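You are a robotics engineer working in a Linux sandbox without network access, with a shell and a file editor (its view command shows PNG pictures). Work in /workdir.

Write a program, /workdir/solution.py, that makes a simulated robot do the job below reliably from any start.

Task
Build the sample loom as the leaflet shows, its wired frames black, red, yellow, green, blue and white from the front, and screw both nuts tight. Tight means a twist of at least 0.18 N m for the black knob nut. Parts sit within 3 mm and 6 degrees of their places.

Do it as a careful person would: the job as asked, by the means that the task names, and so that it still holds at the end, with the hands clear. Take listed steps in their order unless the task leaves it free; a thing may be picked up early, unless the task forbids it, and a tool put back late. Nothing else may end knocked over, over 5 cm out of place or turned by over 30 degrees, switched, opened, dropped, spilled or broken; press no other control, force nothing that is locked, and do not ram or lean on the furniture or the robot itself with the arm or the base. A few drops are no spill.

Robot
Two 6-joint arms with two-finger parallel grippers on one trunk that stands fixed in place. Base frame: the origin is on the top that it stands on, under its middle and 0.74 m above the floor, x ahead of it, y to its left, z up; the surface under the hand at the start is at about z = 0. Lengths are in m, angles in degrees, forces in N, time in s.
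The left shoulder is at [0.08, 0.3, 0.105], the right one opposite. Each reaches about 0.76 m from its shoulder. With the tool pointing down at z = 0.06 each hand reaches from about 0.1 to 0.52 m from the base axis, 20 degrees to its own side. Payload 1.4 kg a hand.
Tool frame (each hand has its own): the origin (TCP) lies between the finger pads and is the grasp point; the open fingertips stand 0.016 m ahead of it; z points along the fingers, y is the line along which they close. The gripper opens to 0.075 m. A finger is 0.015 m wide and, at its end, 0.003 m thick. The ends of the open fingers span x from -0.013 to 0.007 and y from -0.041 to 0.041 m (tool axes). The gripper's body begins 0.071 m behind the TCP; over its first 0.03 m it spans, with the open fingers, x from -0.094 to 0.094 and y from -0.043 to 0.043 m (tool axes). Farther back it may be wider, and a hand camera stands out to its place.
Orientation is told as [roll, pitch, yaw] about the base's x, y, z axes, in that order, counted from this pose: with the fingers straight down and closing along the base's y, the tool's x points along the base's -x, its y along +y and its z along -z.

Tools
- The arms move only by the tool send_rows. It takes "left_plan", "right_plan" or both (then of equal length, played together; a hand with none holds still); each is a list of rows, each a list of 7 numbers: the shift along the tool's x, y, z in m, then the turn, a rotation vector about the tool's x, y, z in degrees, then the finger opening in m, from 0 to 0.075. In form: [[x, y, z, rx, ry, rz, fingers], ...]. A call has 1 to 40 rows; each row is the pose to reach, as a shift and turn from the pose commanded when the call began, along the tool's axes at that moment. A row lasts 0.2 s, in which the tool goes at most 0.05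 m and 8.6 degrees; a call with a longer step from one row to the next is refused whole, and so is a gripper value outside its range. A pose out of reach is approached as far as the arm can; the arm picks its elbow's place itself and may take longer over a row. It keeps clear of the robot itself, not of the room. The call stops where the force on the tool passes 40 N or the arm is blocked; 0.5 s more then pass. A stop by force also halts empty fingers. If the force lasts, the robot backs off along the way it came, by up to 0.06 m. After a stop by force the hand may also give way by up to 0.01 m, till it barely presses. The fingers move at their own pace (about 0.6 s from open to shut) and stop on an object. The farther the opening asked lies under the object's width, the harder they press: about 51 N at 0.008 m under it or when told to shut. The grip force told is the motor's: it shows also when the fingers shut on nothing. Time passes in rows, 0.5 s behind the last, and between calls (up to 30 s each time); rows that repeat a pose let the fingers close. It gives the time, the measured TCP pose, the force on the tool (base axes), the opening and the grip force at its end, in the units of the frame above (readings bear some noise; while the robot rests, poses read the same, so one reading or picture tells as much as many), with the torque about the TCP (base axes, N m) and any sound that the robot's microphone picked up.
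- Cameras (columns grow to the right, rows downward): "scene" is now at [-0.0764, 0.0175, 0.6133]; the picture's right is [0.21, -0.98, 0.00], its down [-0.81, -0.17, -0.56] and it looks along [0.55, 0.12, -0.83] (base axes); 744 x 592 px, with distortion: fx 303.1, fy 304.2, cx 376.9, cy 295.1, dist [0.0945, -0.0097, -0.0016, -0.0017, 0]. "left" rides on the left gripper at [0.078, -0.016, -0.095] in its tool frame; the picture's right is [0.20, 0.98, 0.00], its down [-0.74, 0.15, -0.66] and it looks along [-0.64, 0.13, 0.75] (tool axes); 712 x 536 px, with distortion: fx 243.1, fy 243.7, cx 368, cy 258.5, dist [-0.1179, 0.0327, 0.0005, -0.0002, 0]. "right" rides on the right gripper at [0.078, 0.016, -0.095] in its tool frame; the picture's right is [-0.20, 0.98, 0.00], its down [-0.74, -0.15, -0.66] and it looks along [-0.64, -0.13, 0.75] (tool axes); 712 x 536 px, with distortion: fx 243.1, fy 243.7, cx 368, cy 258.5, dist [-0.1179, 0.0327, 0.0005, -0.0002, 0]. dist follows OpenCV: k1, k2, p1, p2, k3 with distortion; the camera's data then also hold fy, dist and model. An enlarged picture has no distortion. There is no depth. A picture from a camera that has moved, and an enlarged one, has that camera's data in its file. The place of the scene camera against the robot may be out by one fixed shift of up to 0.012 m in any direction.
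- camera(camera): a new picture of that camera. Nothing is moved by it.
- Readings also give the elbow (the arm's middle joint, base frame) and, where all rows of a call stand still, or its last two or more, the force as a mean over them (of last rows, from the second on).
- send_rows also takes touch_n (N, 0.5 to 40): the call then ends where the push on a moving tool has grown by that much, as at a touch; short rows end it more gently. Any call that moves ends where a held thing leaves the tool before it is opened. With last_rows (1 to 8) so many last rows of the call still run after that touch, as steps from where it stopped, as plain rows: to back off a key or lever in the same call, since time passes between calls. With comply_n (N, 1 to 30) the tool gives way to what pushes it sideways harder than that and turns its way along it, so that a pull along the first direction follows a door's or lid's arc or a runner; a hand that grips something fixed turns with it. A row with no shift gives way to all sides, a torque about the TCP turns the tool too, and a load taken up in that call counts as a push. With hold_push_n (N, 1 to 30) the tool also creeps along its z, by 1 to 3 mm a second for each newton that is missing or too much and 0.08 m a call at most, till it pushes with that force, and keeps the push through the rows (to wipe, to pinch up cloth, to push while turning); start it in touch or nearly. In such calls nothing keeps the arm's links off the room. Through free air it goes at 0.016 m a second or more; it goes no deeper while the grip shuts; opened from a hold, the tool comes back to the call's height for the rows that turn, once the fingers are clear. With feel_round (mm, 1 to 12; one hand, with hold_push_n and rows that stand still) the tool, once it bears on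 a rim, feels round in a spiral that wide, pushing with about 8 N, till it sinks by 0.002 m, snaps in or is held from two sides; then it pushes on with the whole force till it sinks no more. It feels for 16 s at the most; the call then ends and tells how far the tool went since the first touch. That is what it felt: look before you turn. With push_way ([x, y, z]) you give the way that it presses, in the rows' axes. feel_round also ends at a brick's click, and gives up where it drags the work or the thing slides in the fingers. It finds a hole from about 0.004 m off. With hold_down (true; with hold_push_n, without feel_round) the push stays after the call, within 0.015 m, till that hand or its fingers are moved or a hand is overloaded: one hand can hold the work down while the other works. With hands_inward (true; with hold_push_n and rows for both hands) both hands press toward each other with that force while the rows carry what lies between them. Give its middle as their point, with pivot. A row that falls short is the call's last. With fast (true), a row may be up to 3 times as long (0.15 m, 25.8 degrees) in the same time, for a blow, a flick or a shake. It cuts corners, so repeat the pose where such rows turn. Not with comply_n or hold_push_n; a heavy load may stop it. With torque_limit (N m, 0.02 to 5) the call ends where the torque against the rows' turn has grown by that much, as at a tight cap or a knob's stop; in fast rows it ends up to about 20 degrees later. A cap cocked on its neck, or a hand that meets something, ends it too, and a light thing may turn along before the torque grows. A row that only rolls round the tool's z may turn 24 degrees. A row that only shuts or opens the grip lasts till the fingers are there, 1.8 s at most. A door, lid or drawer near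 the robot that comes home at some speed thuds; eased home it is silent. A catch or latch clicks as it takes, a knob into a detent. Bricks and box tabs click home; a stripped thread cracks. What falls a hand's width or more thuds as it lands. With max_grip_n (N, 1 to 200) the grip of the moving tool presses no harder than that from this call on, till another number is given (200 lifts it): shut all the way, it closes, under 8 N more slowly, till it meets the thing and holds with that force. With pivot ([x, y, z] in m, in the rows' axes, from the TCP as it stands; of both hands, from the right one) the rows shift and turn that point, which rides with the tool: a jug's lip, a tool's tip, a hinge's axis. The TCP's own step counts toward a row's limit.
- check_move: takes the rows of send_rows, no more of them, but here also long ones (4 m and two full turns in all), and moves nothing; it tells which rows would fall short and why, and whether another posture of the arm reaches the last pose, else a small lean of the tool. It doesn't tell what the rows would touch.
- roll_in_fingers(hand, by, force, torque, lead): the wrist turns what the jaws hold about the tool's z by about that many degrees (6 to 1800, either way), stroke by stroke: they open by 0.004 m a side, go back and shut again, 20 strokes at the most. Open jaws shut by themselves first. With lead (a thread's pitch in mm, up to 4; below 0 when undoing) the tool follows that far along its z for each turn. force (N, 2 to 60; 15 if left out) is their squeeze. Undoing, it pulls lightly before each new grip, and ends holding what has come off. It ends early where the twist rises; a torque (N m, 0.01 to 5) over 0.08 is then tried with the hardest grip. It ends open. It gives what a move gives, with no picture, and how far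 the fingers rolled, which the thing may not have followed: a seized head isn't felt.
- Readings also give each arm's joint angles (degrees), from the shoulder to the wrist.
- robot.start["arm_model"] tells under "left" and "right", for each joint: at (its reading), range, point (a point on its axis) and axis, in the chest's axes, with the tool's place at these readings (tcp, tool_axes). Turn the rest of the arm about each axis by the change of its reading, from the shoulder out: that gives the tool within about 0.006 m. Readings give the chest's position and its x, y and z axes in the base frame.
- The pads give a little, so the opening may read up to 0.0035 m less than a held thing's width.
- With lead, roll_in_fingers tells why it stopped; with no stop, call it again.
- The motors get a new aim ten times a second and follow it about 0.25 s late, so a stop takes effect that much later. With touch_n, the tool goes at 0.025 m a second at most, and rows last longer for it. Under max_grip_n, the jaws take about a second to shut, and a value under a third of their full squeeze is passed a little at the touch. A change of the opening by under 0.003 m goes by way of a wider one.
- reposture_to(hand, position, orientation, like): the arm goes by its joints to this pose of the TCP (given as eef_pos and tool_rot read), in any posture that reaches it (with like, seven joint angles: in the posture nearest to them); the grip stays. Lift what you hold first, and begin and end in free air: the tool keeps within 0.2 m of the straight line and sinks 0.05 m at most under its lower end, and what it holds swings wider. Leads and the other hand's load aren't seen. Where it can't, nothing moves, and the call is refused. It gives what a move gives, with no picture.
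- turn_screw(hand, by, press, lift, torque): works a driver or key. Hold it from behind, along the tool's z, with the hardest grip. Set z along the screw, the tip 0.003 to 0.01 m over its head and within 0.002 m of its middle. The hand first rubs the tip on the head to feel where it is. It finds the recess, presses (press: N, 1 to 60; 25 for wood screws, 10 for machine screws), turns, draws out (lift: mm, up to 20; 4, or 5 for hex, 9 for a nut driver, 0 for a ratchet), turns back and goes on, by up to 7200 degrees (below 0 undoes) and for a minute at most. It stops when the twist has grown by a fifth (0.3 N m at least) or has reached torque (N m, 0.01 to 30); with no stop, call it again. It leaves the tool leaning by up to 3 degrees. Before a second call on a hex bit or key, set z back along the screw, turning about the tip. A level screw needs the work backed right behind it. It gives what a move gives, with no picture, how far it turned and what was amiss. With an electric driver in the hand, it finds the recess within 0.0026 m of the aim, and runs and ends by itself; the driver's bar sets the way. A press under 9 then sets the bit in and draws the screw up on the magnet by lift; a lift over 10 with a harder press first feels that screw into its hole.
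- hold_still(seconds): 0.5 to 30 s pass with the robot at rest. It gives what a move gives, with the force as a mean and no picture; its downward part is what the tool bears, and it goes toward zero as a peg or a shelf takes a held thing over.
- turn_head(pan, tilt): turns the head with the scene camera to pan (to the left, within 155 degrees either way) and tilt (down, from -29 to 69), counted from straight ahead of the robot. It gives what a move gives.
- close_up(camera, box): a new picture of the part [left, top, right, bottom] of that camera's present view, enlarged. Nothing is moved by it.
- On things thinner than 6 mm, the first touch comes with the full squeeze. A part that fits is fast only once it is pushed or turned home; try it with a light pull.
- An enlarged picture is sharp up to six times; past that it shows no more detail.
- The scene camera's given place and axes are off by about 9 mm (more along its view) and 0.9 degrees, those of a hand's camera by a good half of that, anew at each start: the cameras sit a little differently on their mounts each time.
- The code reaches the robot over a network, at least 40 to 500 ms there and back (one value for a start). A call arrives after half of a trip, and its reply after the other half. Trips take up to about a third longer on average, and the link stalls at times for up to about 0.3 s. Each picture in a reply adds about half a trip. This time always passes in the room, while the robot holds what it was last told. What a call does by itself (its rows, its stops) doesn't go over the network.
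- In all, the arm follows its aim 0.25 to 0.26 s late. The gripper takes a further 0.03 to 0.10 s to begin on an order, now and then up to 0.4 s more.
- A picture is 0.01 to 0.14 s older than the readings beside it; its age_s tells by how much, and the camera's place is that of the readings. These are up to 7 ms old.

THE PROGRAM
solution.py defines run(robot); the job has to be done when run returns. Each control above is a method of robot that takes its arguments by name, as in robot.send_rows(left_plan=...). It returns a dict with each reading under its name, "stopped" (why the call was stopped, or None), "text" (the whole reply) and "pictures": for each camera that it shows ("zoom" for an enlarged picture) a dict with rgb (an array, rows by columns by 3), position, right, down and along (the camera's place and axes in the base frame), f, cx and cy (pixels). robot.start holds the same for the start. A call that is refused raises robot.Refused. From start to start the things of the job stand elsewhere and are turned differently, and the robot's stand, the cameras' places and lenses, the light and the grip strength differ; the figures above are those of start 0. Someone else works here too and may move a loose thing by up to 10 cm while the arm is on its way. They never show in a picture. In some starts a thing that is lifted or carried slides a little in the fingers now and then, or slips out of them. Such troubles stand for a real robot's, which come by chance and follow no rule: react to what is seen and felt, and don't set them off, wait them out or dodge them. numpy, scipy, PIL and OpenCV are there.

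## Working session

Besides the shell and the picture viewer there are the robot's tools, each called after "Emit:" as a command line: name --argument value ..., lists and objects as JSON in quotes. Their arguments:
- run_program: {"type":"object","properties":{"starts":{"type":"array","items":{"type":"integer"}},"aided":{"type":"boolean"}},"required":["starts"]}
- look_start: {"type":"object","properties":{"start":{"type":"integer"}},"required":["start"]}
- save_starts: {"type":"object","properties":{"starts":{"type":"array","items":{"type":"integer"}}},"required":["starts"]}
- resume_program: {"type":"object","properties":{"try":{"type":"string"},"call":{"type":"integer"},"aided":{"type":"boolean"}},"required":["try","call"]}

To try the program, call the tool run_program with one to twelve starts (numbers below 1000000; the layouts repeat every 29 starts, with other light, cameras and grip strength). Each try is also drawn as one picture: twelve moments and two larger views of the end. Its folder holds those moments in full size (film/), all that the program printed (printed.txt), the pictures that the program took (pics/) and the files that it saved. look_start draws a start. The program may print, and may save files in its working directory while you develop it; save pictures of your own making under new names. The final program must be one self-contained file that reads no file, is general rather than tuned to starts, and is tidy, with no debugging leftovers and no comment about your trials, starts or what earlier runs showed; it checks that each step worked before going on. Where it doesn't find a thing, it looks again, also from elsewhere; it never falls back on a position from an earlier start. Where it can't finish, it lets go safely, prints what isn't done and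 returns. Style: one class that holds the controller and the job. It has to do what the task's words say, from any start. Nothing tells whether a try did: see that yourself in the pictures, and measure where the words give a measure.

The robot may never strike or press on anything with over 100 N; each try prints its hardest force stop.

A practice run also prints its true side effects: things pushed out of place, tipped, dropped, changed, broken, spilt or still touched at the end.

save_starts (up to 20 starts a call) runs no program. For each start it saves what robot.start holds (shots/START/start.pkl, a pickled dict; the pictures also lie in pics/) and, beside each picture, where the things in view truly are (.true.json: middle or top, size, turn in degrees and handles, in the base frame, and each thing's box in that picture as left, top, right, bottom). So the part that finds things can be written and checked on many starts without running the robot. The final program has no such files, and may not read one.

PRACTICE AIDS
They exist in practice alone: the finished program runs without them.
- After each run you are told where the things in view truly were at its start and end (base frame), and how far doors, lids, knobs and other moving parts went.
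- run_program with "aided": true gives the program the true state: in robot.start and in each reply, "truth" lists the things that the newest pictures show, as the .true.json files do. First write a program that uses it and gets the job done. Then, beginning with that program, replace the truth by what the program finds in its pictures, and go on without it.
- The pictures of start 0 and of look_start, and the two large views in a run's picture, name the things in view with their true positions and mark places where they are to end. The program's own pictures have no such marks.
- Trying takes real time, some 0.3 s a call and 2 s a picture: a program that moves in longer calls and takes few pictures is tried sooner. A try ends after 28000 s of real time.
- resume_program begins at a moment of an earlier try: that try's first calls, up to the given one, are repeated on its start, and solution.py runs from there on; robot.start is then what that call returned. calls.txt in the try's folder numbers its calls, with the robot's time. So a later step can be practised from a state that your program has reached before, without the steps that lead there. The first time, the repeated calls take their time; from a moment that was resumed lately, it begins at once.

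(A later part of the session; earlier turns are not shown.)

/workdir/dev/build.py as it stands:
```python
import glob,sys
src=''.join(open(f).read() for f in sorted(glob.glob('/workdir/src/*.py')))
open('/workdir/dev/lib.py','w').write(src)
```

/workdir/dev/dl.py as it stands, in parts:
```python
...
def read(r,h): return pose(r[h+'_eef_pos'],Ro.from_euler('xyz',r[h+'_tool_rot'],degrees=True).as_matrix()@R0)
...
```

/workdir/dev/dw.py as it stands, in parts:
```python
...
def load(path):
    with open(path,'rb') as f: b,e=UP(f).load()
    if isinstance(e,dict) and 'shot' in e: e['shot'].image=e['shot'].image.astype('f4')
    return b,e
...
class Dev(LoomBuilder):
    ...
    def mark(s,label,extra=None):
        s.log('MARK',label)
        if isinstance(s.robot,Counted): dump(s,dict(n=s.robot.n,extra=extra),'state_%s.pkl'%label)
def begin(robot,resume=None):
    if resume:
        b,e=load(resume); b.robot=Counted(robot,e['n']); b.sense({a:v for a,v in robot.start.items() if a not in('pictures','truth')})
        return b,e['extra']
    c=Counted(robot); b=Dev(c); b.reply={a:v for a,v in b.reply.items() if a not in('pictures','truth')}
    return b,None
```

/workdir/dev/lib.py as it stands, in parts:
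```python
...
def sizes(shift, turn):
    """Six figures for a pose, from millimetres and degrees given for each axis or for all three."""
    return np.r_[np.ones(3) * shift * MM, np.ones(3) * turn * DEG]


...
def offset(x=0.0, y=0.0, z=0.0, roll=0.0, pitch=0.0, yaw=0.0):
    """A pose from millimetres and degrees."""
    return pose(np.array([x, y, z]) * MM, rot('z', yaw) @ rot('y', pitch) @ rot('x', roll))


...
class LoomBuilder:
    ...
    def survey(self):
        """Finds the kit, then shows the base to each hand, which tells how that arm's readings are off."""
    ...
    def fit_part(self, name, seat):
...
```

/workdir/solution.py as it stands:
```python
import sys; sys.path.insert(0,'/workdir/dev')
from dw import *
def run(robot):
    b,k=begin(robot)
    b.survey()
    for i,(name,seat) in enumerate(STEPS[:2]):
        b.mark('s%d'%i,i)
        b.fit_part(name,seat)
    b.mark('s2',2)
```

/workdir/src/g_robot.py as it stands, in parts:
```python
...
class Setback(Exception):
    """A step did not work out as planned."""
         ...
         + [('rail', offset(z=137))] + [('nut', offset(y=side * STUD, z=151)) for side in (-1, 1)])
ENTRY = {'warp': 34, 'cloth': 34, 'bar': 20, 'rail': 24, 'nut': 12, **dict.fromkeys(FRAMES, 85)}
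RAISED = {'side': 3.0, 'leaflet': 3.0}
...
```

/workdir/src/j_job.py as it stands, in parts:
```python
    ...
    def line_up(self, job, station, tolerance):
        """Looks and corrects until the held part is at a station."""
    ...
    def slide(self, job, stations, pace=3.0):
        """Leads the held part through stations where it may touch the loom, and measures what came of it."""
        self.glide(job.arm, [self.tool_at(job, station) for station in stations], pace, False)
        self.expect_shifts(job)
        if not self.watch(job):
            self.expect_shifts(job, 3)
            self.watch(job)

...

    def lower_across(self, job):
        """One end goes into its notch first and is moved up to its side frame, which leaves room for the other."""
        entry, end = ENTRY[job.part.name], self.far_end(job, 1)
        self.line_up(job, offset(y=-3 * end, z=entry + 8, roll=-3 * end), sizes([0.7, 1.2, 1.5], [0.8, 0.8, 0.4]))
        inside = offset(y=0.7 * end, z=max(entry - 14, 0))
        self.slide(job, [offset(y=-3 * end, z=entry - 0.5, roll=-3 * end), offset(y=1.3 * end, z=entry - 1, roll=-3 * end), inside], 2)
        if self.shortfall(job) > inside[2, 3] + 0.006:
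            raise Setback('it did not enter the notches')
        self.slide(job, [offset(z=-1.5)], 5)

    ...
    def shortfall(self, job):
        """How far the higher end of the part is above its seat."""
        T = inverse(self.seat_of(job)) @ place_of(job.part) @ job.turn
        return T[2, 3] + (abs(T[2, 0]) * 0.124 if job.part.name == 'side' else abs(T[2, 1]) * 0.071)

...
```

View /workdir/runs/012_start0/film.png

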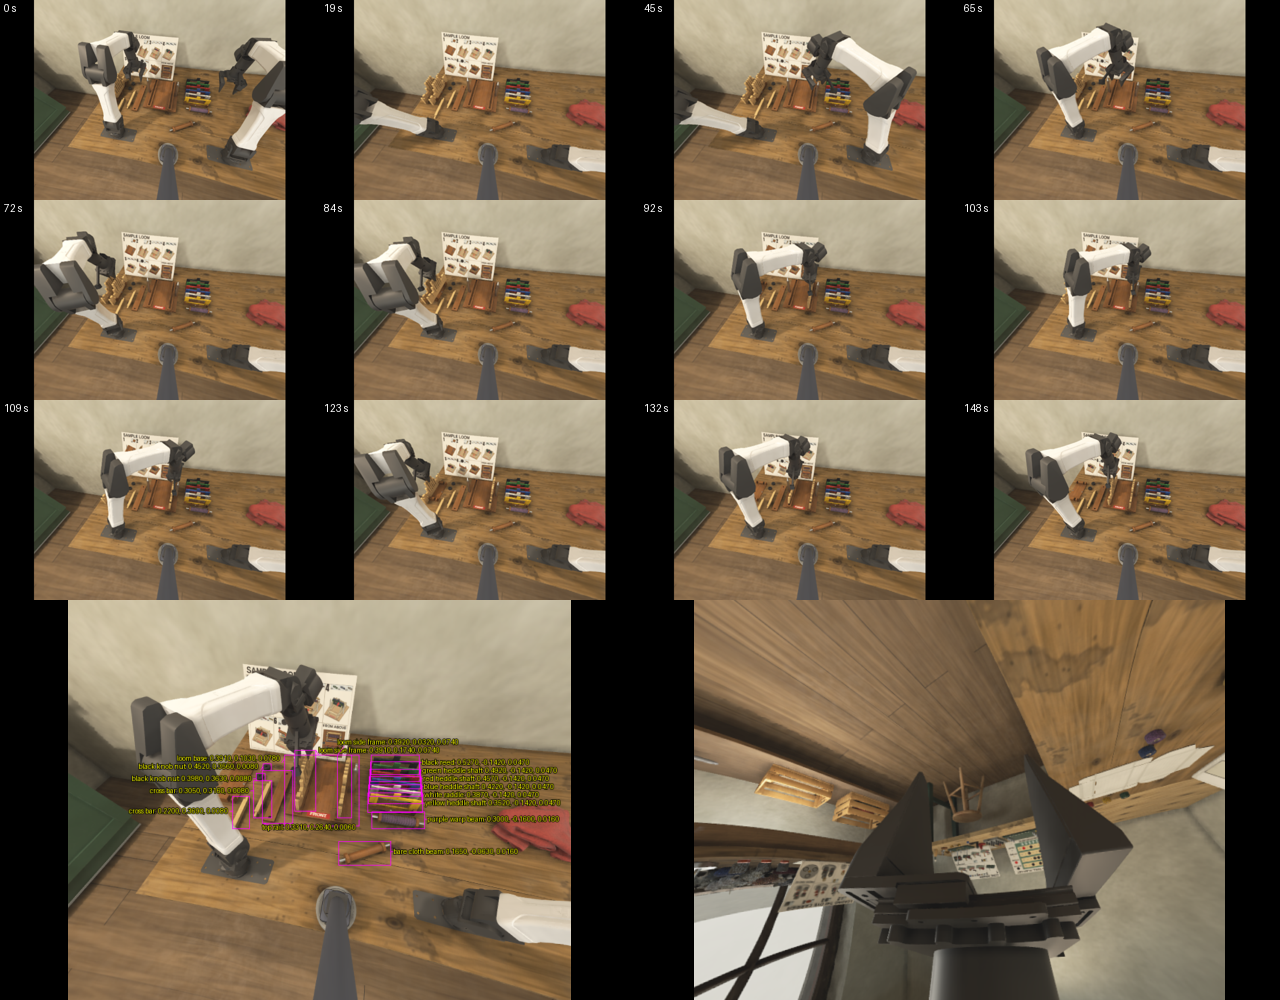

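```bash
cd /workdir; grep -v behind runs/012_start0/printed.txt | cut -c1-190 | head -120; tail -2 runs/012_start0/calls.txt
```

```text
   0    0.0   see left finger+finger OK score 0.54 sup 0.57 n 252 [-5.7 -3.1 3.7 | -0.44 -0.33 -0.95] cpu 0.2
   0    0.0   see right finger+finger OK score 0.56 sup 0.57 n 252 [2.9 2.4 1.9 | -0.12 0.13 0.80] cpu 0.2
   1    2.8    . send_rows left 8  F [1.0, 0.5, -0.6] M [-0.01, -0.01, -0.02] w 0.0749 0.1 
   2    5.0    . send_rows right 8  F [2.2, -0.5, 2.4] M [0.04, 0.05, 0.07] w 0.0749 0.1 
   3   11.8    . send_rows left 31  F [0.2, -2.3, -2.2] M [0.0, 0.0, 0.03] w 0.0749 0.0 
   4   12.6    . reposture_to left   F [1.1, -0.6, -0.1] M [-0.01, 0.01, 0.0] w 0.0749 0.1 
   5   19.4    . send_rows right 31  F [1.3, 1.3, -1.9] M [0.0, 0.0, -0.02] w 0.0749 0.1 
   6   20.2    . reposture_to right   F [-0.2, 0.4, 0.1] M [0.02, 0.01, -0.05] w 0.0749 0.2 
   9   20.2   find base True [398.18 113.13  -0.01] 0.9
   9   20.2   find leaflet True [555.24 268.12   1.47] 1.5
   9   20.2   find full rack True [ 450.33 -131.41    0.01] 0.6
   9   20.2   find side True [360.02 431.93   4.71] 0.6
   9   20.2   find side True [358.91 483.85   4.79] 0.7
   9   20.2   find warp True [ 310.4  -151.59   15.99] 1.8
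   9   20.2   find cloth True [174.69 -56.3   16.  ] 30.2
   9   20.2   find rail True [337.05 273.49   5.98] -89.2
   9   20.2   find bar True [224.08 376.97   7.99] -87.0
   9   20.2   find bar True [310.05 324.7    7.98] 90.7
   9   20.2   find nut True [456.45 365.65   7.99] 0.0
   9   20.2   find nut True [402.   372.72   8.  ] -0.0
   9   20.2   find stand False  
  10   44.7    . send_rows right 40  F [0.5, -0.2, 0.2] M [0.01, 0.02, 0.0] w 0.0749 0.0 
  11   45.5    . send_rows right 1  F [0.7, 1.9, 1.4] M [0.01, 0.02, -0.02] w 0.0749 0.1 
  12   45.5   see right base OK score 0.65 sup 0.65 n 1080 [-4.3 -1.3 6.5 | 0.75 -1.47 0.80] cpu 0.8
  13   55.2    . send_rows right 40  F [1.5, 0.8, -1.7] M [0.03, -0.01, -0.02] w 0.0749 0.1 
  14   56.6    . send_rows right 4  F [1.3, 1.7, -0.9] M [-0.02, 0.02, 0.01] w 0.0749 0.0 
  15   65.3    . send_rows left 40  F [0.7, -0.9, 0.7] M [-0.04, -0.02, 0.03] w 0.0749 0.1 
  16   65.3   see left base OK score 0.73 sup 0.75 n 1121 [-5.2 14.1 -3.9 | 2.16 2.51 -0.21] cpu 0.7
  16   65.3 MARK s0
  16   65.3 PICK side left cost 1.0 grip [ -4.5    0.   107.91] [ 0.5   0.   -0.87] [0. 1. 0.]
  17   71.7    . send_rows left 23  F [1.7, 1.0, 0.3] M [0.03, 0.03, 0.02] w 0.036 0.0 
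  18   71.7   see left side OK score 0.68 sup 0.69 n 308 [1.9 -3.4 -0.3 | 0.32 0.53 0.20] cpu 0.4
  19   73.1    . send_rows left 1  F [0.4, 0.1, 1.0] M [0.01, -0.03, -0.01] w 0.036 0.1 
  19   73.1   settled [0.1 -1.3 -1.7 | -0.98 0.01 -0.31]
  20   74.9    . send_rows left 6  F [0.9, 0.4, 1.5] M [-0.01, 0.0, -0.02] w 0.036 0.1 
  21   74.9   see left side OK score 0.48 sup 0.48 n 671 [-0.3 0.1 -0.2 | 0.05 0.34 -0.35] cpu 0.1
  22   76.2    . send_rows left 1  F [-0.9, -0.9, -1.2] M [0.02, 0.02, 0.01] w 0.036 0.1 
  23   77.0    . send_rows left 1  F [0.7, 0.8, 0.6] M [0.0, 0.0, 0.0] w 0.036 0.1 
  24   77.8    . send_rows left 1  F [1.2, 0.5, -1.0] M [0.0, 0.02, -0.02] w 0.036 0.0 
  25   78.6    . send_rows left 1  F [0.5, 0.3, -0.9] M [-0.02, 0.0, -0.02] w 0.036 0.0 
  26   79.4    . send_rows left 1  F [1.1, 0.6, -0.3] M [-0.01, -0.03, 0.0] w 0.036 0.0 
  27   80.3    . send_rows left 1  F [-0.9, -1.6, -0.4] M [-0.01, 0.06, 0.04] w 0.036 0.1 
  27   80.3   settled [0.5 -0.4 -0.3 | 0.17 0.16 0.24]
  28   81.5    . send_rows left 1  F [-0.4, -0.2, 1.0] M [0.01, 0.03, 0.04] w 0.0115 51.1 
  29   83.5    . send_rows left 7  F [0.4, -0.2, -2.1] M [0.01, 0.01, 0.02] w 0.0115 50.6 
  30   83.5   see left side OK score 0.42 sup 0.42 n 582 [0.5 -0.3 1.4 | -0.06 -0.29 -0.32] cpu 0.1
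  31   92.0    . send_rows left 26  F [0.9, -0.4, -0.1] M [0.07, 0.03, -0.04] w 0.0115 51.1 
  32   92.0   see left side OK score 0.48 sup 0.49 n 557 [-0.3 0.6 0.0 | 0.15 0.14 0.37] cpu 0.1
  33   92.0   see left base OK score 0.67 sup 0.68 n 918 [0.7 -3.5 1.0 | -0.93 0.06 0.09] cpu 0.4
  33   92.0   see left side OK score 0.50 sup 0.50 n 558 [-0.2 0.2 -0.0 | 0.01 0.11 0.23] cpu 0.1
  34   92.0   see scene base OK score 0.68 sup 0.68 n 970 [-0.6 -0.2 0.0 | -0.03 0.05 -0.07] cpu 0.1
  34   92.0   see scene side OK score 0.41 sup 0.42 n 612 [0.1 -0.1 0.1 | -0.05 0.08 0.02] cpu 0.1
  34   92.0  at [-8.4 7.7 23.6 | -4.94 1.53 0.27] +- [0.2 0.1 0.1 | 0.04 0.10 0.04] in hand [0.3 -0.3 1.8 | 0.20 0.29 0.20]
  35   94.7    . send_rows left 3  F [-1.3, 1.0, -2.2] M [0.01, -0.01, 0.02] w 0.0115 50.7 
  36   95.6    . send_rows left 1  F [-1.5, 1.1, -2.4] M [0.0, 0.02, -0.01] w 0.0115 50.8 
  37   96.4    . send_rows left 1  F [-1.0, 1.7, -2.8] M [-0.02, 0.0, 0.01] w 0.0115 50.9 
  38   97.2    . send_rows left 1  F [0.2, -0.4, -1.9] M [0.03, -0.04, 0.01] w 0.0115 51.7 
  38   97.2   settled [-0.4 -0.4 -0.6 | -0.22 0.28 -0.11]
  39   97.2   see left base OK score 0.67 sup 0.68 n 732 [0.3 -1.3 -0.1 | -0.34 0.10 0.17] cpu 0.1
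  39   97.2   see left side OK score 0.51 sup 0.51 n 558 [-0.1 -0.0 0.0 | 0.04 0.04 -0.07] cpu 0.1
  40   97.2   see scene base OK score 0.67 sup 0.67 n 956 [-0.1 0.0 -0.1 | 0.00 0.01 0.00] cpu 0.1
  40   97.2   see scene side OK score 0.41 sup 0.43 n 643 [0.2 -0.0 0.1 | -0.03 0.10 0.06] cpu 0.1
  40   97.2  at [-3.6 -2.4 22.5 | -6.84 4.30 -0.06] +- [0.2 0.1 0.1 | 0.04 0.08 0.03] in hand [0.3 -0.2 1.8 | 0.19 0.25 0.13]
  41  102.2    . send_rows left 17  F [-1.7, 0.9, -2.2] M [-0.04, 0.03, 0.04] w 0.0115 51.0 
  42  102.2   see left base OK score 0.69 sup 0.69 n 834 [-0.0 -0.4 0.1 | 0.02 0.12 -0.02] cpu 0.2
  42  102.2   see left side OK score 0.51 sup 0.51 n 562 [-0.2 0.2 -0.0 | 0.03 0.09 0.14] cpu 0.1
  43  102.2   see scene base OK score 0.63 sup 0.63 n 994 [-0.1 0.2 0.1 | 0.01 -0.00 -0.01] cpu 0.1
  43  102.2   see scene side OK score 0.34 sup 0.35 n 613 [0.2 -0.1 0.0 | -0.02 0.10 0.02] cpu 0.1
  43  102.2  at [-0.1 0.3 9.2 | -2.19 4.27 0.07] +- [0.2 0.1 0.1 | 0.04 0.09 0.04] in hand [0.3 -0.4 1.8 | 0.24 0.13 0.22]
  44  105.2    . send_rows left 7  F [2.3, -1.2, 3.1] M [0.05, 0.43, 0.05] w 0.0115 50.9 
  45  105.2   see left base OK score 0.68 sup 0.69 n 863 [0.4 -0.8 1.1 | -0.31 -0.09 -0.02] cpu 0.2
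  45  105.2   see left side OK score 0.52 sup 0.52 n 547 [-0.3 -0.1 -0.0 | 0.03 0.12 -0.26] cpu 0.1
  46  105.2   see scene base OK score 0.61 sup 0.61 n 932 [-0.1 0.1 -0.1 | 0.01 -0.01 0.00] cpu 0.1
  46  105.2   see scene side OK score 0.56 sup 0.58 n 310 [0.2 0.0 0.1 | -0.01 0.12 0.12] cpu 0.1
  46  105.2  at [0.7 -0.0 -0.0 | -0.14 0.03 -0.15] +- [0.2 0.1 0.1 | 0.06 0.10 0.05] in hand [0.3 -0.3 1.8 | 0.15 -0.01 0.01]
  47  107.1    . send_rows left 1  F [-0.2, 0.0, 0.3] M [0.0, 0.03, 0.01] w 0.0234 0.1 
  48  109.4    . send_rows left 8  F [-0.7, 0.8, -1.8] M [-0.04, -0.01, -0.04] w 0.0234 0.0 
  49  109.4   see left base OK score 0.72 sup 0.72 n 817 [-0.1 -0.5 -0.4 | -0.15 0.20 0.02] cpu 0.2
  49  109.4   see left side OK score 0.46 sup 0.48 n 661 [1.9 -3.0 4.3 | -0.73 -0.28 -0.26] cpu 0.4
  49  109.4 MARK s1
  49  109.4 PICK side left cost 0.9 grip [ -3.8    0.   108.08] [ 0.42  0.   -0.91] [0. 1. 0.]
  50  116.2    . send_rows left 26  F [0.0, -0.8, 1.6] M [-0.01, 0.05, 0.02] w 0.0353 0.1 
  51  116.2   see left side OK score 0.45 sup 0.45 n 650 [-1.3 -0.6 -0.4 | 0.18 0.64 -0.54] cpu 0.4
  51  116.2   settled [0.6 -0.0 -0.2 | -0.43 -0.34 0.70]
  52  118.8    . send_rows left 7  F [0.7, -0.8, 1.6] M [-0.03, 0.01, 0.03] w 0.0353 0.0 
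  53  118.8   see left side OK score 0.48 sup 0.49 n 702 [-0.4 1.3 0.4 | 0.39 0.34 0.29] cpu 0.1
  54  120.0    . send_rows left 1  F [-0.5, 0.2, 0.7] M [-0.05, 0.0, 0.03] w 0.0353 0.1 
  55  120.8    . send_rows left 1  F [0.9, 1.0, 0.0] M [0.0, 0.03, 0.01] w 0.0353 0.0 
  56  121.6    . send_rows left 1  F [0.7, 1.0, 0.8] M [-0.02, 0.01, 0.02] w 0.0353 0.1 
  56  121.6   settled [0.6 0.6 0.6 | 0.18 0.01 0.08]
  57  122.6    . send_rows left 1  F [1.8, 1.0, 0.5] M [-0.02, -0.05, 0.04] w 0.0115 51.0 
  58  124.5    . send_rows left 6  F [-1.1, -1.4, -2.8] M [0.01, -0.02, 0.0] w 0.0115 50.7 
  59  124.5   see left side OK score 0.46 sup 0.47 n 563 [-0.2 0.3 -0.3 | -0.06 0.12 0.12] cpu 0.1
  60  131.6    . send_rows left 29  F [1.2, -0.6, -1.1] M [0.0, 0.04, -0.03] w 0.0115 51.0 
  61  131.6   see left side OK score 0.51 sup 0.51 n 573 [-0.1 -0.0 -0.0 | -0.00 0.07 -0.12] cpu 0.1
  62  131.6   see left base+side OK score 0.70 sup 0.70 n 1014 [1.2 0.3 -0.3 | -0.19 0.09 -0.12] cpu 0.2
  62  131.6   see left side OK score 0.51 sup 0.51 n 585 [-0.0 -0.1 0.1 | -0.01 0.00 -0.08] cpu 0.1
  63  131.6   see scene base+side OK score 0.63 sup 0.64 n 1381 [-0.7 -0.3 0.0 | 0.01 -0.01 0.08] cpu 0.3
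  63  131.6   see scene side OK score 0.47 sup 0.48 n 652 [0.2 -0.1 -0.0 | -0.02 -0.04 -0.05] cpu 0.1
  63  131.6  at [-2.2 -1.5 32.4 | 7.11 1.02 -0.28] +- [0.2 0.1 0.1 | 0.04 0.09 0.04] in hand [-0.9 -0.3 -0.4 | -0.14 -0.12 -0.06]
  64  133.9    . send_rows left 1  F [0.1, -0.6, -0.8] M [0.0, 0.01, 0.0] w 0.0115 50.2 
  65  134.7    . send_rows left 1  F [-3.4, 0.4, -2.4] M [-0.02, -0.02, 0.0] w 0.0115 51.2 
  65  134.7   settled [0.7 0.5 0.0 | -0.08 -0.44 0.09]
  66  134.7   see left base+side OK score 0.65 sup 0.65 n 942 [0.0 0.1 -0.6 | 0.09 0.10 0.03] cpu 0.2
  66  134.7   see left side OK score 0.52 sup 0.52 n 585 [0.1 0.1 0.1 | 0.04 -0.07 -0.00] cpu 0.1
  67  134.7   see scene base+side OK score 0.62 sup 0.62 n 1367 [-0.0 -0.0 -0.0 | 0.01 -0.01 -0.01] cpu 0.2
  67  134.7   see scene side OK score 0.46 sup 0.49 n 675 [0.1 -0.0 0.1 | -0.00 0.15 0.02] cpu 0.1
  67  134.7  at [-1.9 3.5 24.0 | 6.83 3.52 -0.18] +- [0.2 0.1 0.1 | 0.04 0.08 0.03] in hand [-0.9 -0.3 -0.3 | -0.10 -0.10 -0.04]
  68  140.3    . send_rows left 19  F [-2.1, -0.6, 0.9] M [-0.01, -0.11, 0.07] w 0.0115 50.8 
  69  140.3   see left base+side OK score 0.65 sup 0.66 n 903 [0.9 -0.1 -0.1 | -0.10 0.11 0.11] cpu 0.2
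  69  140.3   see left side OK score 0.54 sup 0.54 n 584 [-0.0 -0.0 -0.1 | 0.02 0.02 -0.07] cpu 0.1
  70  140.3   see scene base+side OK score 0.61 sup 0.62 n 1349 [-0.5 -0.1 0.0 | -0.00 -0.01 -0.03] cpu 0.2
  70  140.3   see scene side OK score 0.57 sup 0.59 n 666 [0.2 0.0 0.1 | 0.07 -0.03 0.07] cpu 0.1
  70  140.3  at [0.3 0.3 9.1 | 2.35 4.14 -0.12] +- [0.2 0.1 0.1 | 0.04 0.08 0.04] in hand [-0.9 -0.3 -0.4 | -0.07 -0.08 -0.09]
  71  143.4    . send_rows left 7  F [0.8, -0.8, 0.6] M [0.0, -0.07, 0.01] w 0.0115 51.3 
  72  143.4   see left base+side OK score 0.70 sup 0.70 n 903 [0.8 0.2 -0.6 | -0.08 0.07 0.01] cpu 0.2
  72  143.4   see left side OK score 0.51 sup 0.52 n 559 [-0.1 -1.6 -0.1 | -0.59 0.03 -0.87] cpu 0.1
  73  143.4   see scene base+side OK score 0.61 sup 0.63 n 1281 [-0.5 -0.1 0.0 | -0.01 -0.01 0.03] cpu 0.1
  73  143.4   see scene side OK score 0.35 sup 0.53 n 579 [-0.8 0.5 0.4 | 0.20 0.31 0.51] cpu 0.1
  73  143.4  at [-0.3 -1.2 1.1 | -0.47 0.72 -0.36] +- [0.2 0.1 0.1 | 0.06 0.09 0.04] in hand [-0.9 0.0 -0.5 | -0.74 -0.34 -0.36]
75 147.5 s send_rows
76 147.6 s close_up
```

```bash
cd /workdir; cat > dev/go.py <<'E'
import sys
res=sys.argv[1] if len(sys.argv)>1 and sys.argv[1]!='-' else None
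until=int(sys.argv[2]) if len(sys.argv)>2 else 15
open('/workdir/solution.py','w').write(f'''import sys; sys.path.insert(0,'/workdir/dev')
from dw import *
def run(robot):
    b,k=begin(robot,{('/workdir/runs/'+res) if res else None!r})
    if k is None: b.survey(); k=0
    try:
        for i,(name,seat) in list(enumerate(STEPS))[k:{until}]:
            b.mark('s%d'%i,i)
            b.fit_part(name,seat)
        b.mark('s{until}',{until})
    except Exception as e:
        b.mark('fail',i); print(traceback.format_exc()[-500:])
    print('\\n'*40+' '*3000)
''')
if res:
    sys.path.insert(0,'/workdir/dev'); from dw import *
    print('call',load('/workdir/runs/'+res)[1]['n'])
E
python3 dev/go.py 012_start0/state_s2.pkl 12
```

```text
call 76
```

Emit:
resume_program --try "012_start0" --call 76

```text
start 0: the program ran to its end; ended at 209 s after 56 calls; force stops 0; side effects: loom warp is still touched; picture: runs/013_start0/film.png
truly, at the start (base frame, m): loom base middle [0.391, 0.103, 0.078], turned -90.0 degrees; loom side frame middle [0.355, 0.474, 0.064], turned -90.0 degrees; loom side frame middle [0.355, 0.422, 0.064], turned -90.0 degrees; red heddle shaft middle [0.457, -0.142, 0.047], turned -90.0 degrees; yellow heddle shaft middle [0.352, -0.142, 0.047], turned -90.0 degrees; green heddle shaft middle [0.492, -0.142, 0.047], turned -90.0 degrees; blue heddle shaft middle [0.422, -0.142, 0.047], turned -90.0 degrees; black reed middle [0.527, -0.142, 0.047], turned -90.0 degrees; white raddle middle [0.387, -0.142, 0.047], turned -90.0 degrees; purple warp beam middle [0.3, -0.16, 0.016], turned -89.0 degrees; bare cloth beam middle [0.165, -0.063, 0.016], turned 120.0 degrees; cross bar middle [0.305, 0.316, 0.008],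 turned 0.0 degrees; cross bar middle [0.22, 0.369, 0.008], turned -178.0 degrees; top rail middle [0.331, 0.264, 0.006], turned 0.0 degrees; black knob nut middle [0.398, 0.363, 0.008], turned -113.0 degrees; black knob nut middle [0.452, 0.356, 0.008], turned -70.0 degrees
truly, at the end (base frame, m): loom base middle [0.391, 0.103, 0.078], turned -90.0 degrees; loom side frame middle [0.391, 0.173, 0.074], turned -90.0 degrees; loom side frame middle [0.392, 0.032, 0.074], turned -90.0 degrees; red heddle shaft middle [0.457, -0.142, 0.047], turned -90.0 degrees; yellow heddle shaft middle [0.352, -0.142, 0.047], turned -90.0 degrees; green heddle shaft middle [0.492, -0.142, 0.047], turned -90.0 degrees; blue heddle shaft middle [0.422, -0.142, 0.047], turned -90.0 degrees; black reed middle [0.527, -0.142, 0.047], turned -90.0 degrees; white raddle middle [0.387, -0.142, 0.047], turned -90.0 degrees; purple warp beam middle [0.467, 0.105, 0.089], turned -89.0 degrees; bare cloth beam middle [0.165, -0.063, 0.016], turned 120.0 degrees; cross bar middle [0.305, 0.316, 0.008], turned 0.0 degrees; cross bar middle [0.22, 0.369, 0.008], turned -178.0 degrees; top rail middle [0.331, 0.264, 0.006], turned 0.0 degrees; black knob nut middle [0.398, 0.363, 0.008], turned -113.0 degrees; black knob nut middle [0.452, 0.356, 0.008], turned -70.0 degrees
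```

```bash
cd /workdir; grep -v behind runs/013_start0/printed.txt | cut -c1-190 | grep -v '^\s*$' | tail -100
```

```text
  76  147.6 MARK s2
  76  147.6 PICK warp left cost 0.5 grip [-0.   -3.08  8.12] [ 0.    0.34 -0.94] [-1.  0.  0.]
  77  156.0    . send_rows left 27  F [0.3, 2.0, -1.7] M [0.03, 0.0, 0.01] w 0.0514 0.0 
  78  156.0   see left warp OK score 0.53 sup 0.55 n 329 [-1.6 -0.8 5.3 | -0.47 0.04 0.05] cpu 0.2
  79  157.2    . send_rows left 1  F [1.6, -2.4, -0.1] M [-0.04, -0.08, 0.0] w 0.0514 0.1 
  80  158.1    . send_rows left 1  F [-1.1, 3.6, -1.2] M [-0.06, -0.05, 0.01] w 0.0514 0.1 
  80  158.1   settled [0.2 -1.0 0.3 | 0.09 0.02 -0.01]
  81  160.1    . send_rows left 7  F [0.6, -0.7, 1.0] M [0.0, 0.01, 0.02] w 0.0514 0.0 
  82  160.1   see left warp OK score 0.59 sup 0.60 n 316 [-1.5 -1.3 0.8 | -0.27 0.21 -0.09] cpu 0.1
  83  161.6    . send_rows left 3  F [0.5, -1.2, -0.3] M [0.01, -0.01, 0.02] w 0.0514 0.0 
  84  162.4    . send_rows left 1  F [0.1, -2.1, 1.0] M [0.02, -0.02, -0.02] w 0.0514 0.1 
  84  162.4   settled [-0.8 0.0 -0.9 | -0.31 0.18 0.14]
  85  163.9    . send_rows left 1  F [0.6, 0.8, 1.5] M [0.01, 0.05, 0.0] w 0.0283 50.5 
  86  165.9    . send_rows left 7  F [-0.2, 2.8, -2.7] M [0.0, -0.02, -0.01] w 0.0283 50.4 
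  87  165.9   see left warp OK score 0.56 sup 0.56 n 267 [-0.0 -1.2 2.1 | -0.30 0.32 -0.34] cpu 0.2
  88  171.9    . send_rows left 24  F [-0.2, 0.1, -1.4] M [0.0, -0.02, 0.01] w 0.0283 50.5 
  89  171.9   see left warp OK score 0.50 sup 0.50 n 267 [0.0 -0.0 -0.0 | -0.04 0.03 0.10] cpu 0.1
  90  171.9   see left base+side+side OK score 0.65 sup 0.66 n 1636 [0.1 0.2 -2.3 | 0.15 0.37 -0.17] cpu 1.0
  90  171.9   see left warp OK score 0.52 sup 0.52 n 256 [-0.0 0.1 0.0 | 0.10 -0.30 -0.09] cpu 0.1
  91  171.9   see scene base+side+side OK score 0.61 sup 0.63 n 1884 [-0.2 -0.4 -0.3 | 0.00 0.03 0.04] cpu 0.4
  91  171.9   see scene warp OK score 0.50 sup 0.51 n 226 [0.0 -0.2 -0.2 | -0.05 -0.08 -0.03] cpu 0.0
  91  171.9  at [-2.7 0.1 47.2 | 0.16 -0.15 0.60] +- [0.1 0.1 0.1 | 0.06 0.27 0.06] in hand [2.2 -0.3 2.0 | -0.04 0.03 -0.29]
  92  175.2    . send_rows left 1  F [0.2, 0.3, 0.0] M [0.0, 0.05, 0.02] w 0.0283 51.1 
  93  176.0    . send_rows left 1  F [-0.1, -0.7, -0.6] M [-0.03, 0.03, -0.01] w 0.0283 51.3 
  94  176.8    . send_rows left 1  F [-1.2, -0.1, -1.2] M [-0.02, -0.02, -0.03] w 0.0283 50.2 
  95  177.6    . send_rows left 1  F [-2.3, -0.4, -1.6] M [0.02, 0.03, 0.04] w 0.0283 51.1 
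  96  178.5    . send_rows left 1  F [-0.1, -1.1, -1.1] M [0.04, 0.05, 0.03] w 0.0283 50.5 
  97  179.3    . send_rows left 1  F [-1.6, 0.7, -0.7] M [0.02, -0.01, 0.05] w 0.0283 50.8 
  97  179.3   settled [-0.0 0.1 -1.0 | -0.22 -0.61 0.19]
  98  179.3   see left base+side+side OK score 0.67 sup 0.68 n 1594 [-0.6 -0.2 -0.7 | 0.07 0.20 -0.03] cpu 0.4
  98  179.3   see left warp OK score 0.51 sup 0.52 n 253 [-0.0 0.2 0.1 | 0.04 0.05 0.05] cpu 0.0
  99  179.3   see scene base+side+side OK score 0.63 sup 0.63 n 1856 [0.1 -0.0 -0.0 | 0.01 0.00 -0.01] cpu 0.2
  99  179.3   see scene warp OK score 0.50 sup 0.50 n 210 [0.0 -0.2 -0.1 | -0.05 -0.11 -0.01] cpu 0.0
  99  179.3  at [0.2 3.5 42.0 | 2.71 -0.89 0.26] +- [0.1 0.1 0.1 | 0.06 0.23 0.06] in hand [2.2 -0.3 2.0 | 0.05 0.02 -0.27]
 100  181.4    . send_rows left 1  F [-0.2, -0.1, -0.8] M [0.06, 0.01, 0.06] w 0.0283 50.6 
 101  182.2    . send_rows left 1  F [-1.4, 0.1, -0.9] M [0.03, -0.01, 0.05] w 0.0283 50.7 
 102  183.1    . send_rows left 1  F [-1.4, 1.2, -0.1] M [0.05, -0.03, 0.06] w 0.0283 50.7 
 103  183.9    . send_rows left 1  F [-1.4, 0.2, 0.1] M [0.07, -0.03, 0.08] w 0.0283 50.7 
 104  184.7    . send_rows left 1  F [-1.5, -0.4, 0.7] M [0.06, -0.03, 0.12] w 0.0283 51.0 
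 105  185.5    . send_rows left 1  F [-1.5, 0.7, 0.0] M [0.07, -0.03, 0.06] w 0.0283 50.9 
 106  186.3    . send_rows left 1  F [-1.3, -0.5, -0.1] M [0.04, -0.02, 0.08] w 0.0283 50.7 
 106  186.3   settled [0.3 0.5 0.0 | -0.39 -0.87 0.23]
 107  186.3   see left base+side+side OK score 0.67 sup 0.68 n 1589 [-0.0 0.0 0.0 | -0.04 0.00 -0.03] cpu 0.2
 107  186.3   see left warp OK score 0.54 sup 0.54 n 252 [-0.0 0.2 0.1 | 0.06 0.07 -0.01] cpu 0.0
 108  186.3   see scene base+side+side OK score 0.63 sup 0.63 n 1859 [0.0 0.0 -0.0 | 0.01 0.00 0.00] cpu 0.2
 108  186.3   see scene warp OK score 0.49 sup 0.50 n 210 [0.0 -0.2 -0.1 | -0.04 -0.12 -0.02] cpu 0.0
 108  186.3  at [0.3 3.5 42.0 | 2.67 -0.93 0.23] +- [0.1 0.1 0.1 | 0.06 0.23 0.05] in hand [2.2 -0.3 2.0 | 0.09 0.01 -0.31]
 109  188.2    . send_rows left 1  F [-1.3, 0.9, -0.8] M [0.08, -0.04, 0.05] w 0.0283 50.6 
 110  189.1    . send_rows left 1  F [-0.9, 0.3, -0.5] M [0.09, -0.02, 0.08] w 0.0283 50.8 
 111  190.1    . send_rows left 1  F [-1.5, -0.5, -0.5] M [0.09, -0.01, 0.06] w 0.0283 51.1 
 112  190.9    . send_rows left 1  F [-1.8, 0.5, 0.0] M [0.08, -0.03, 0.04] w 0.0283 50.9 
 113  191.7    . send_rows left 1  F [-1.6, -0.5, -0.1] M [0.08, -0.02, 0.05] w 0.0283 50.5 
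 114  192.5    . send_rows left 1  F [-0.5, -0.8, 0.8] M [0.07, 0.0, 0.09] w 0.0283 50.0 
 115  193.3    . send_rows left 1  F [-2.5, 0.7, 0.5] M [0.06, -0.03, 0.05] w 0.0283 50.9 
 115  193.3   settled [0.3 0.4 -0.0 | -0.33 -0.92 0.26]
 116  193.3   see left base+side+side OK score 0.67 sup 0.67 n 1598 [0.1 0.0 -0.1 | 0.05 -0.03 0.02] cpu 0.2
 116  193.3   see left warp OK score 0.52 sup 0.52 n 253 [-0.0 0.2 0.1 | 0.08 0.07 0.06] cpu 0.0
 117  193.3   see scene base+side+side OK score 0.63 sup 0.64 n 1859 [0.0 0.0 -0.0 | 0.00 0.00 0.00] cpu 0.2
 117  193.3   see scene warp OK score 0.50 sup 0.51 n 211 [0.0 -0.2 -0.1 | -0.05 -0.10 -0.02] cpu 0.0
 117  193.3  at [0.3 3.4 42.0 | 2.67 -0.93 0.25] +- [0.1 0.1 0.1 | 0.06 0.23 0.06] in hand [2.2 -0.3 2.0 | 0.13 -0.03 -0.29]
 118  195.2    . send_rows left 1  F [-2.0, 0.2, -1.1] M [0.09, 0.02, 0.06] w 0.0283 50.6 
 119  196.0    . send_rows left 1  F [-2.2, -1.1, 0.3] M [0.08, -0.05, 0.05] w 0.0283 50.4 
 120  196.8    . send_rows left 1  F [-1.9, 0.3, -0.1] M [0.09, -0.03, 0.07] w 0.0283 50.6 
 121  197.7    . send_rows left 1  F [-1.3, 0.9, -0.6] M [0.09, -0.04, 0.05] w 0.0283 50.8 
 122  198.5    . send_rows left 1  F [-1.3, 0.9, 0.5] M [0.09, -0.01, 0.05] w 0.0283 50.7 
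 123  199.3    . send_rows left 1  F [-1.7, 0.2, -0.4] M [0.07, -0.03, 0.07] w 0.0283 51.2 
 124  200.1    . send_rows left 1  F [-1.6, 0.9, 0.6] M [0.06, -0.01, 0.03] w 0.0283 50.7 
 124  200.1   settled [0.2 0.3 0.1 | -0.33 -0.83 0.24]
 125  200.1   see left base+side+side OK score 0.67 sup 0.67 n 1593 [-0.2 0.0 0.1 | 0.02 0.08 -0.04] cpu 0.2
 125  200.1   see left warp OK score 0.53 sup 0.54 n 253 [-0.0 0.2 0.1 | 0.05 0.05 0.01] cpu 0.0
 126  200.1   see scene base+side+side OK score 0.64 sup 0.64 n 1860 [0.0 0.0 -0.0 | 0.00 -0.00 0.00] cpu 0.2
 126  200.1   see scene warp OK score 0.50 sup 0.51 n 211 [0.0 -0.2 -0.1 | -0.03 -0.10 -0.02] cpu 0.0
 126  200.1  at [0.3 3.4 42.1 | 2.68 -0.96 0.24] +- [0.1 0.1 0.1 | 0.06 0.23 0.05] in hand [2.2 -0.3 2.0 | 0.18 -0.05 -0.32]
 127  201.9    . send_rows left 1  F [-1.6, 0.5, 0.6] M [0.06, -0.04, 0.08] w 0.0283 50.6 
 128  202.8    . send_rows left 1  F [-0.8, -0.2, -0.8] M [-0.01, -0.04, 0.06] w 0.0283 51.1 
 129  203.6    . send_rows left 1  F [-1.3, 0.4, 0.4] M [0.06, 0.0, 0.08] w 0.0283 51.0 
 129  203.6   settled [-0.2 0.2 -0.8 | -0.39 -0.80 0.07]
 130  207.2    . send_rows left 15  F [-1.7, -0.7, 7.8] M [0.45, -0.11, 0.2] w 0.0283 50.8 
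 131  207.2   see left base+side+side OK score 0.64 sup 0.67 n 1470 [-0.3 0.5 -1.1 | 0.03 0.21 -0.05] cpu 1.0
 131  207.2   see left warp OK score 0.50 sup 0.50 n 249 [-0.1 0.2 0.1 | 0.15 -0.06 -0.08] cpu 0.1
 132  207.2   see scene base+side+side OK score 0.61 sup 0.63 n 1856 [0.0 -0.2 -0.0 | -0.01 0.00 0.03] cpu 0.2
 132  207.2   see scene warp OK score 0.48 sup 0.51 n 202 [-0.0 -0.2 -0.4 | -0.03 -0.17 -0.08] cpu 0.0
 132  207.2  at [-4.6 2.0 38.7 | 0.82 -0.88 0.33] +- [0.1 0.1 0.1 | 0.07 0.29 0.06] in hand [2.2 -0.1 2.0 | 0.38 -0.14 -0.57]
 132  207.2 MARK fail
Traceback (most recent call last):
  File "solution.py", line 9, in run
    b.fit_part(name,seat)
    ~~~~~~~~~~^^^^^^^^^^^
  File "/workdir/dev/lib.py", line 1599, in fit_part
    (self.lower_side if name == 'side' else self.lower_across)(job)
    ~~~~~~~~~~~~~~~~~~~~~~~~~~~~~~~~~~~~~~~~~~~~~~~~~~~~~~~~~~^^^^^
  File "/workdir/dev/lib.py", line 1565, in lower_across
    raise Setback('it did not enter the notches')
lib.Setback: it did not enter the notches
```

```bash
cd /workdir; python3 - <<'E'
p='/workdir/src/j_job.py';s=open(p).read()
s=s.replace('''    def lower_across(self, job):''','''    def lower_beam(self, job):
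        self.line_up(job, offset(z=ENTRY[job.part.name] + 3), sizes([0.7, 1, 1.5], [1, 6, 0.4]))
        self.slide(job, [offset(z=22)], 3)
        if self.shortfall(job) > 0.028:
            raise Setback('it did not enter the notches')
        self.slide(job, [offset(z=-1.5)], 5)

    def lower_across(self, job):''')
s=s.replace("(self.lower_side if name == 'side' else self.lower_across)(job)","{'side': self.lower_side, 'warp': self.lower_beam, 'cloth': self.lower_beam}.get(name, self.lower_across)(job)")
open(p,'w').write(s)
p='/workdir/src/g_robot.py';s=open(p).read()
s=s.replace("'warp': 34, 'cloth': 34,","'warp': 45, 'cloth': 45,")
open(p,'w').write(s)
E
python3 dev/build.py;python3 dev/go.py 012_start0/state_s2.pkl 12
cat > dev/lg.sh <<'E'
#!/bin/bash
# short log
grep -v behind /workdir/runs/$1/printed.txt | grep -v '^\s*$' | grep -v ' see .* OK' | grep -v 'send_rows [a-z]* 1  F' | cut -c1-${2:-175}
E
chmod +x dev/lg.sh
```

```text
call 76
```

Emit:
resume_program --try "012_start0" --call 76

```text
start 0: the program ran to its end; ended at 617 s after 334 calls; force stops 0; side effects: loom reed is still touched; picture: runs/014_start0/film.png
truly, at the start (base frame, m): loom base middle [0.391, 0.103, 0.078], turned -90.0 degrees; loom side frame middle [0.355, 0.474, 0.064], turned -90.0 degrees; loom side frame middle [0.355, 0.422, 0.064], turned -90.0 degrees; red heddle shaft middle [0.457, -0.142, 0.047], turned -90.0 degrees; yellow heddle shaft middle [0.352, -0.142, 0.047], turned -90.0 degrees; green heddle shaft middle [0.492, -0.142, 0.047], turned -90.0 degrees; blue heddle shaft middle [0.422, -0.142, 0.047], turned -90.0 degrees; black reed middle [0.527, -0.142, 0.047], turned -90.0 degrees; white raddle middle [0.387, -0.142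, 0.047], turned -90.0 degrees; purple warp beam middle [0.3, -0.16, 0.016], turned -89.0 degrees; bare cloth beam middle [0.165, -0.063, 0.016], turned 120.0 degrees; cross bar middle [0.305, 0.316, 0.008], turned 0.0 degrees; cross bar middle [0.22, 0.369, 0.008], turned -178.0 degrees; top rail middle [0.331, 0.264, 0.006], turned 0.0 degrees; black knob nut middle [0.398, 0.363, 0.008], turned -113.0 degrees; black knob nut middle [0.452, 0.356, 0.008], turned -70.0 degrees
truly, at the end (base frame, m): loom base middle [0.391, 0.103, 0.078], turned -90.0 degrees; loom side frame middle [0.391, 0.181, 0.074], turned -90.0 degrees; loom side frame middle [0.392, 0.032, 0.074], turned -90.0 degrees; red heddle shaft middle [0.367, 0.104, 0.088], turned -90.0 degrees; yellow heddle shaft middle [0.383, 0.104, 0.088], turned -90.0 degrees; green heddle shaft middle [0.399, 0.104, 0.088], turned -90.0 degrees; blue heddle shaft middle [0.415, 0.105, 0.088], turned -90.0 degrees; black reed middle [0.349, 0.111, 0.131], turned -89.0 degrees; white raddle middle [0.433, 0.104, 0.088], turned -90.0 degrees; purple warp beam middle [0.472, 0.106, 0.052], turned -90.0 degrees; bare cloth beam middle [0.311, 0.106, 0.052], turned 90.0 degrees; cross bar middle [0.502, 0.108, 0.069], turned -90.0 degrees; cross bar middle [0.28, 0.108, 0.069], turned 90.0 degrees; top rail middle [0.331, 0.264, 0.006], turned 0.0 degrees; black knob nut middle [0.398, 0.363, 0.008], turned -113.0 degrees; black knob nut middle [0.452, 0.356, 0.008], turned -70.0 degrees
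```

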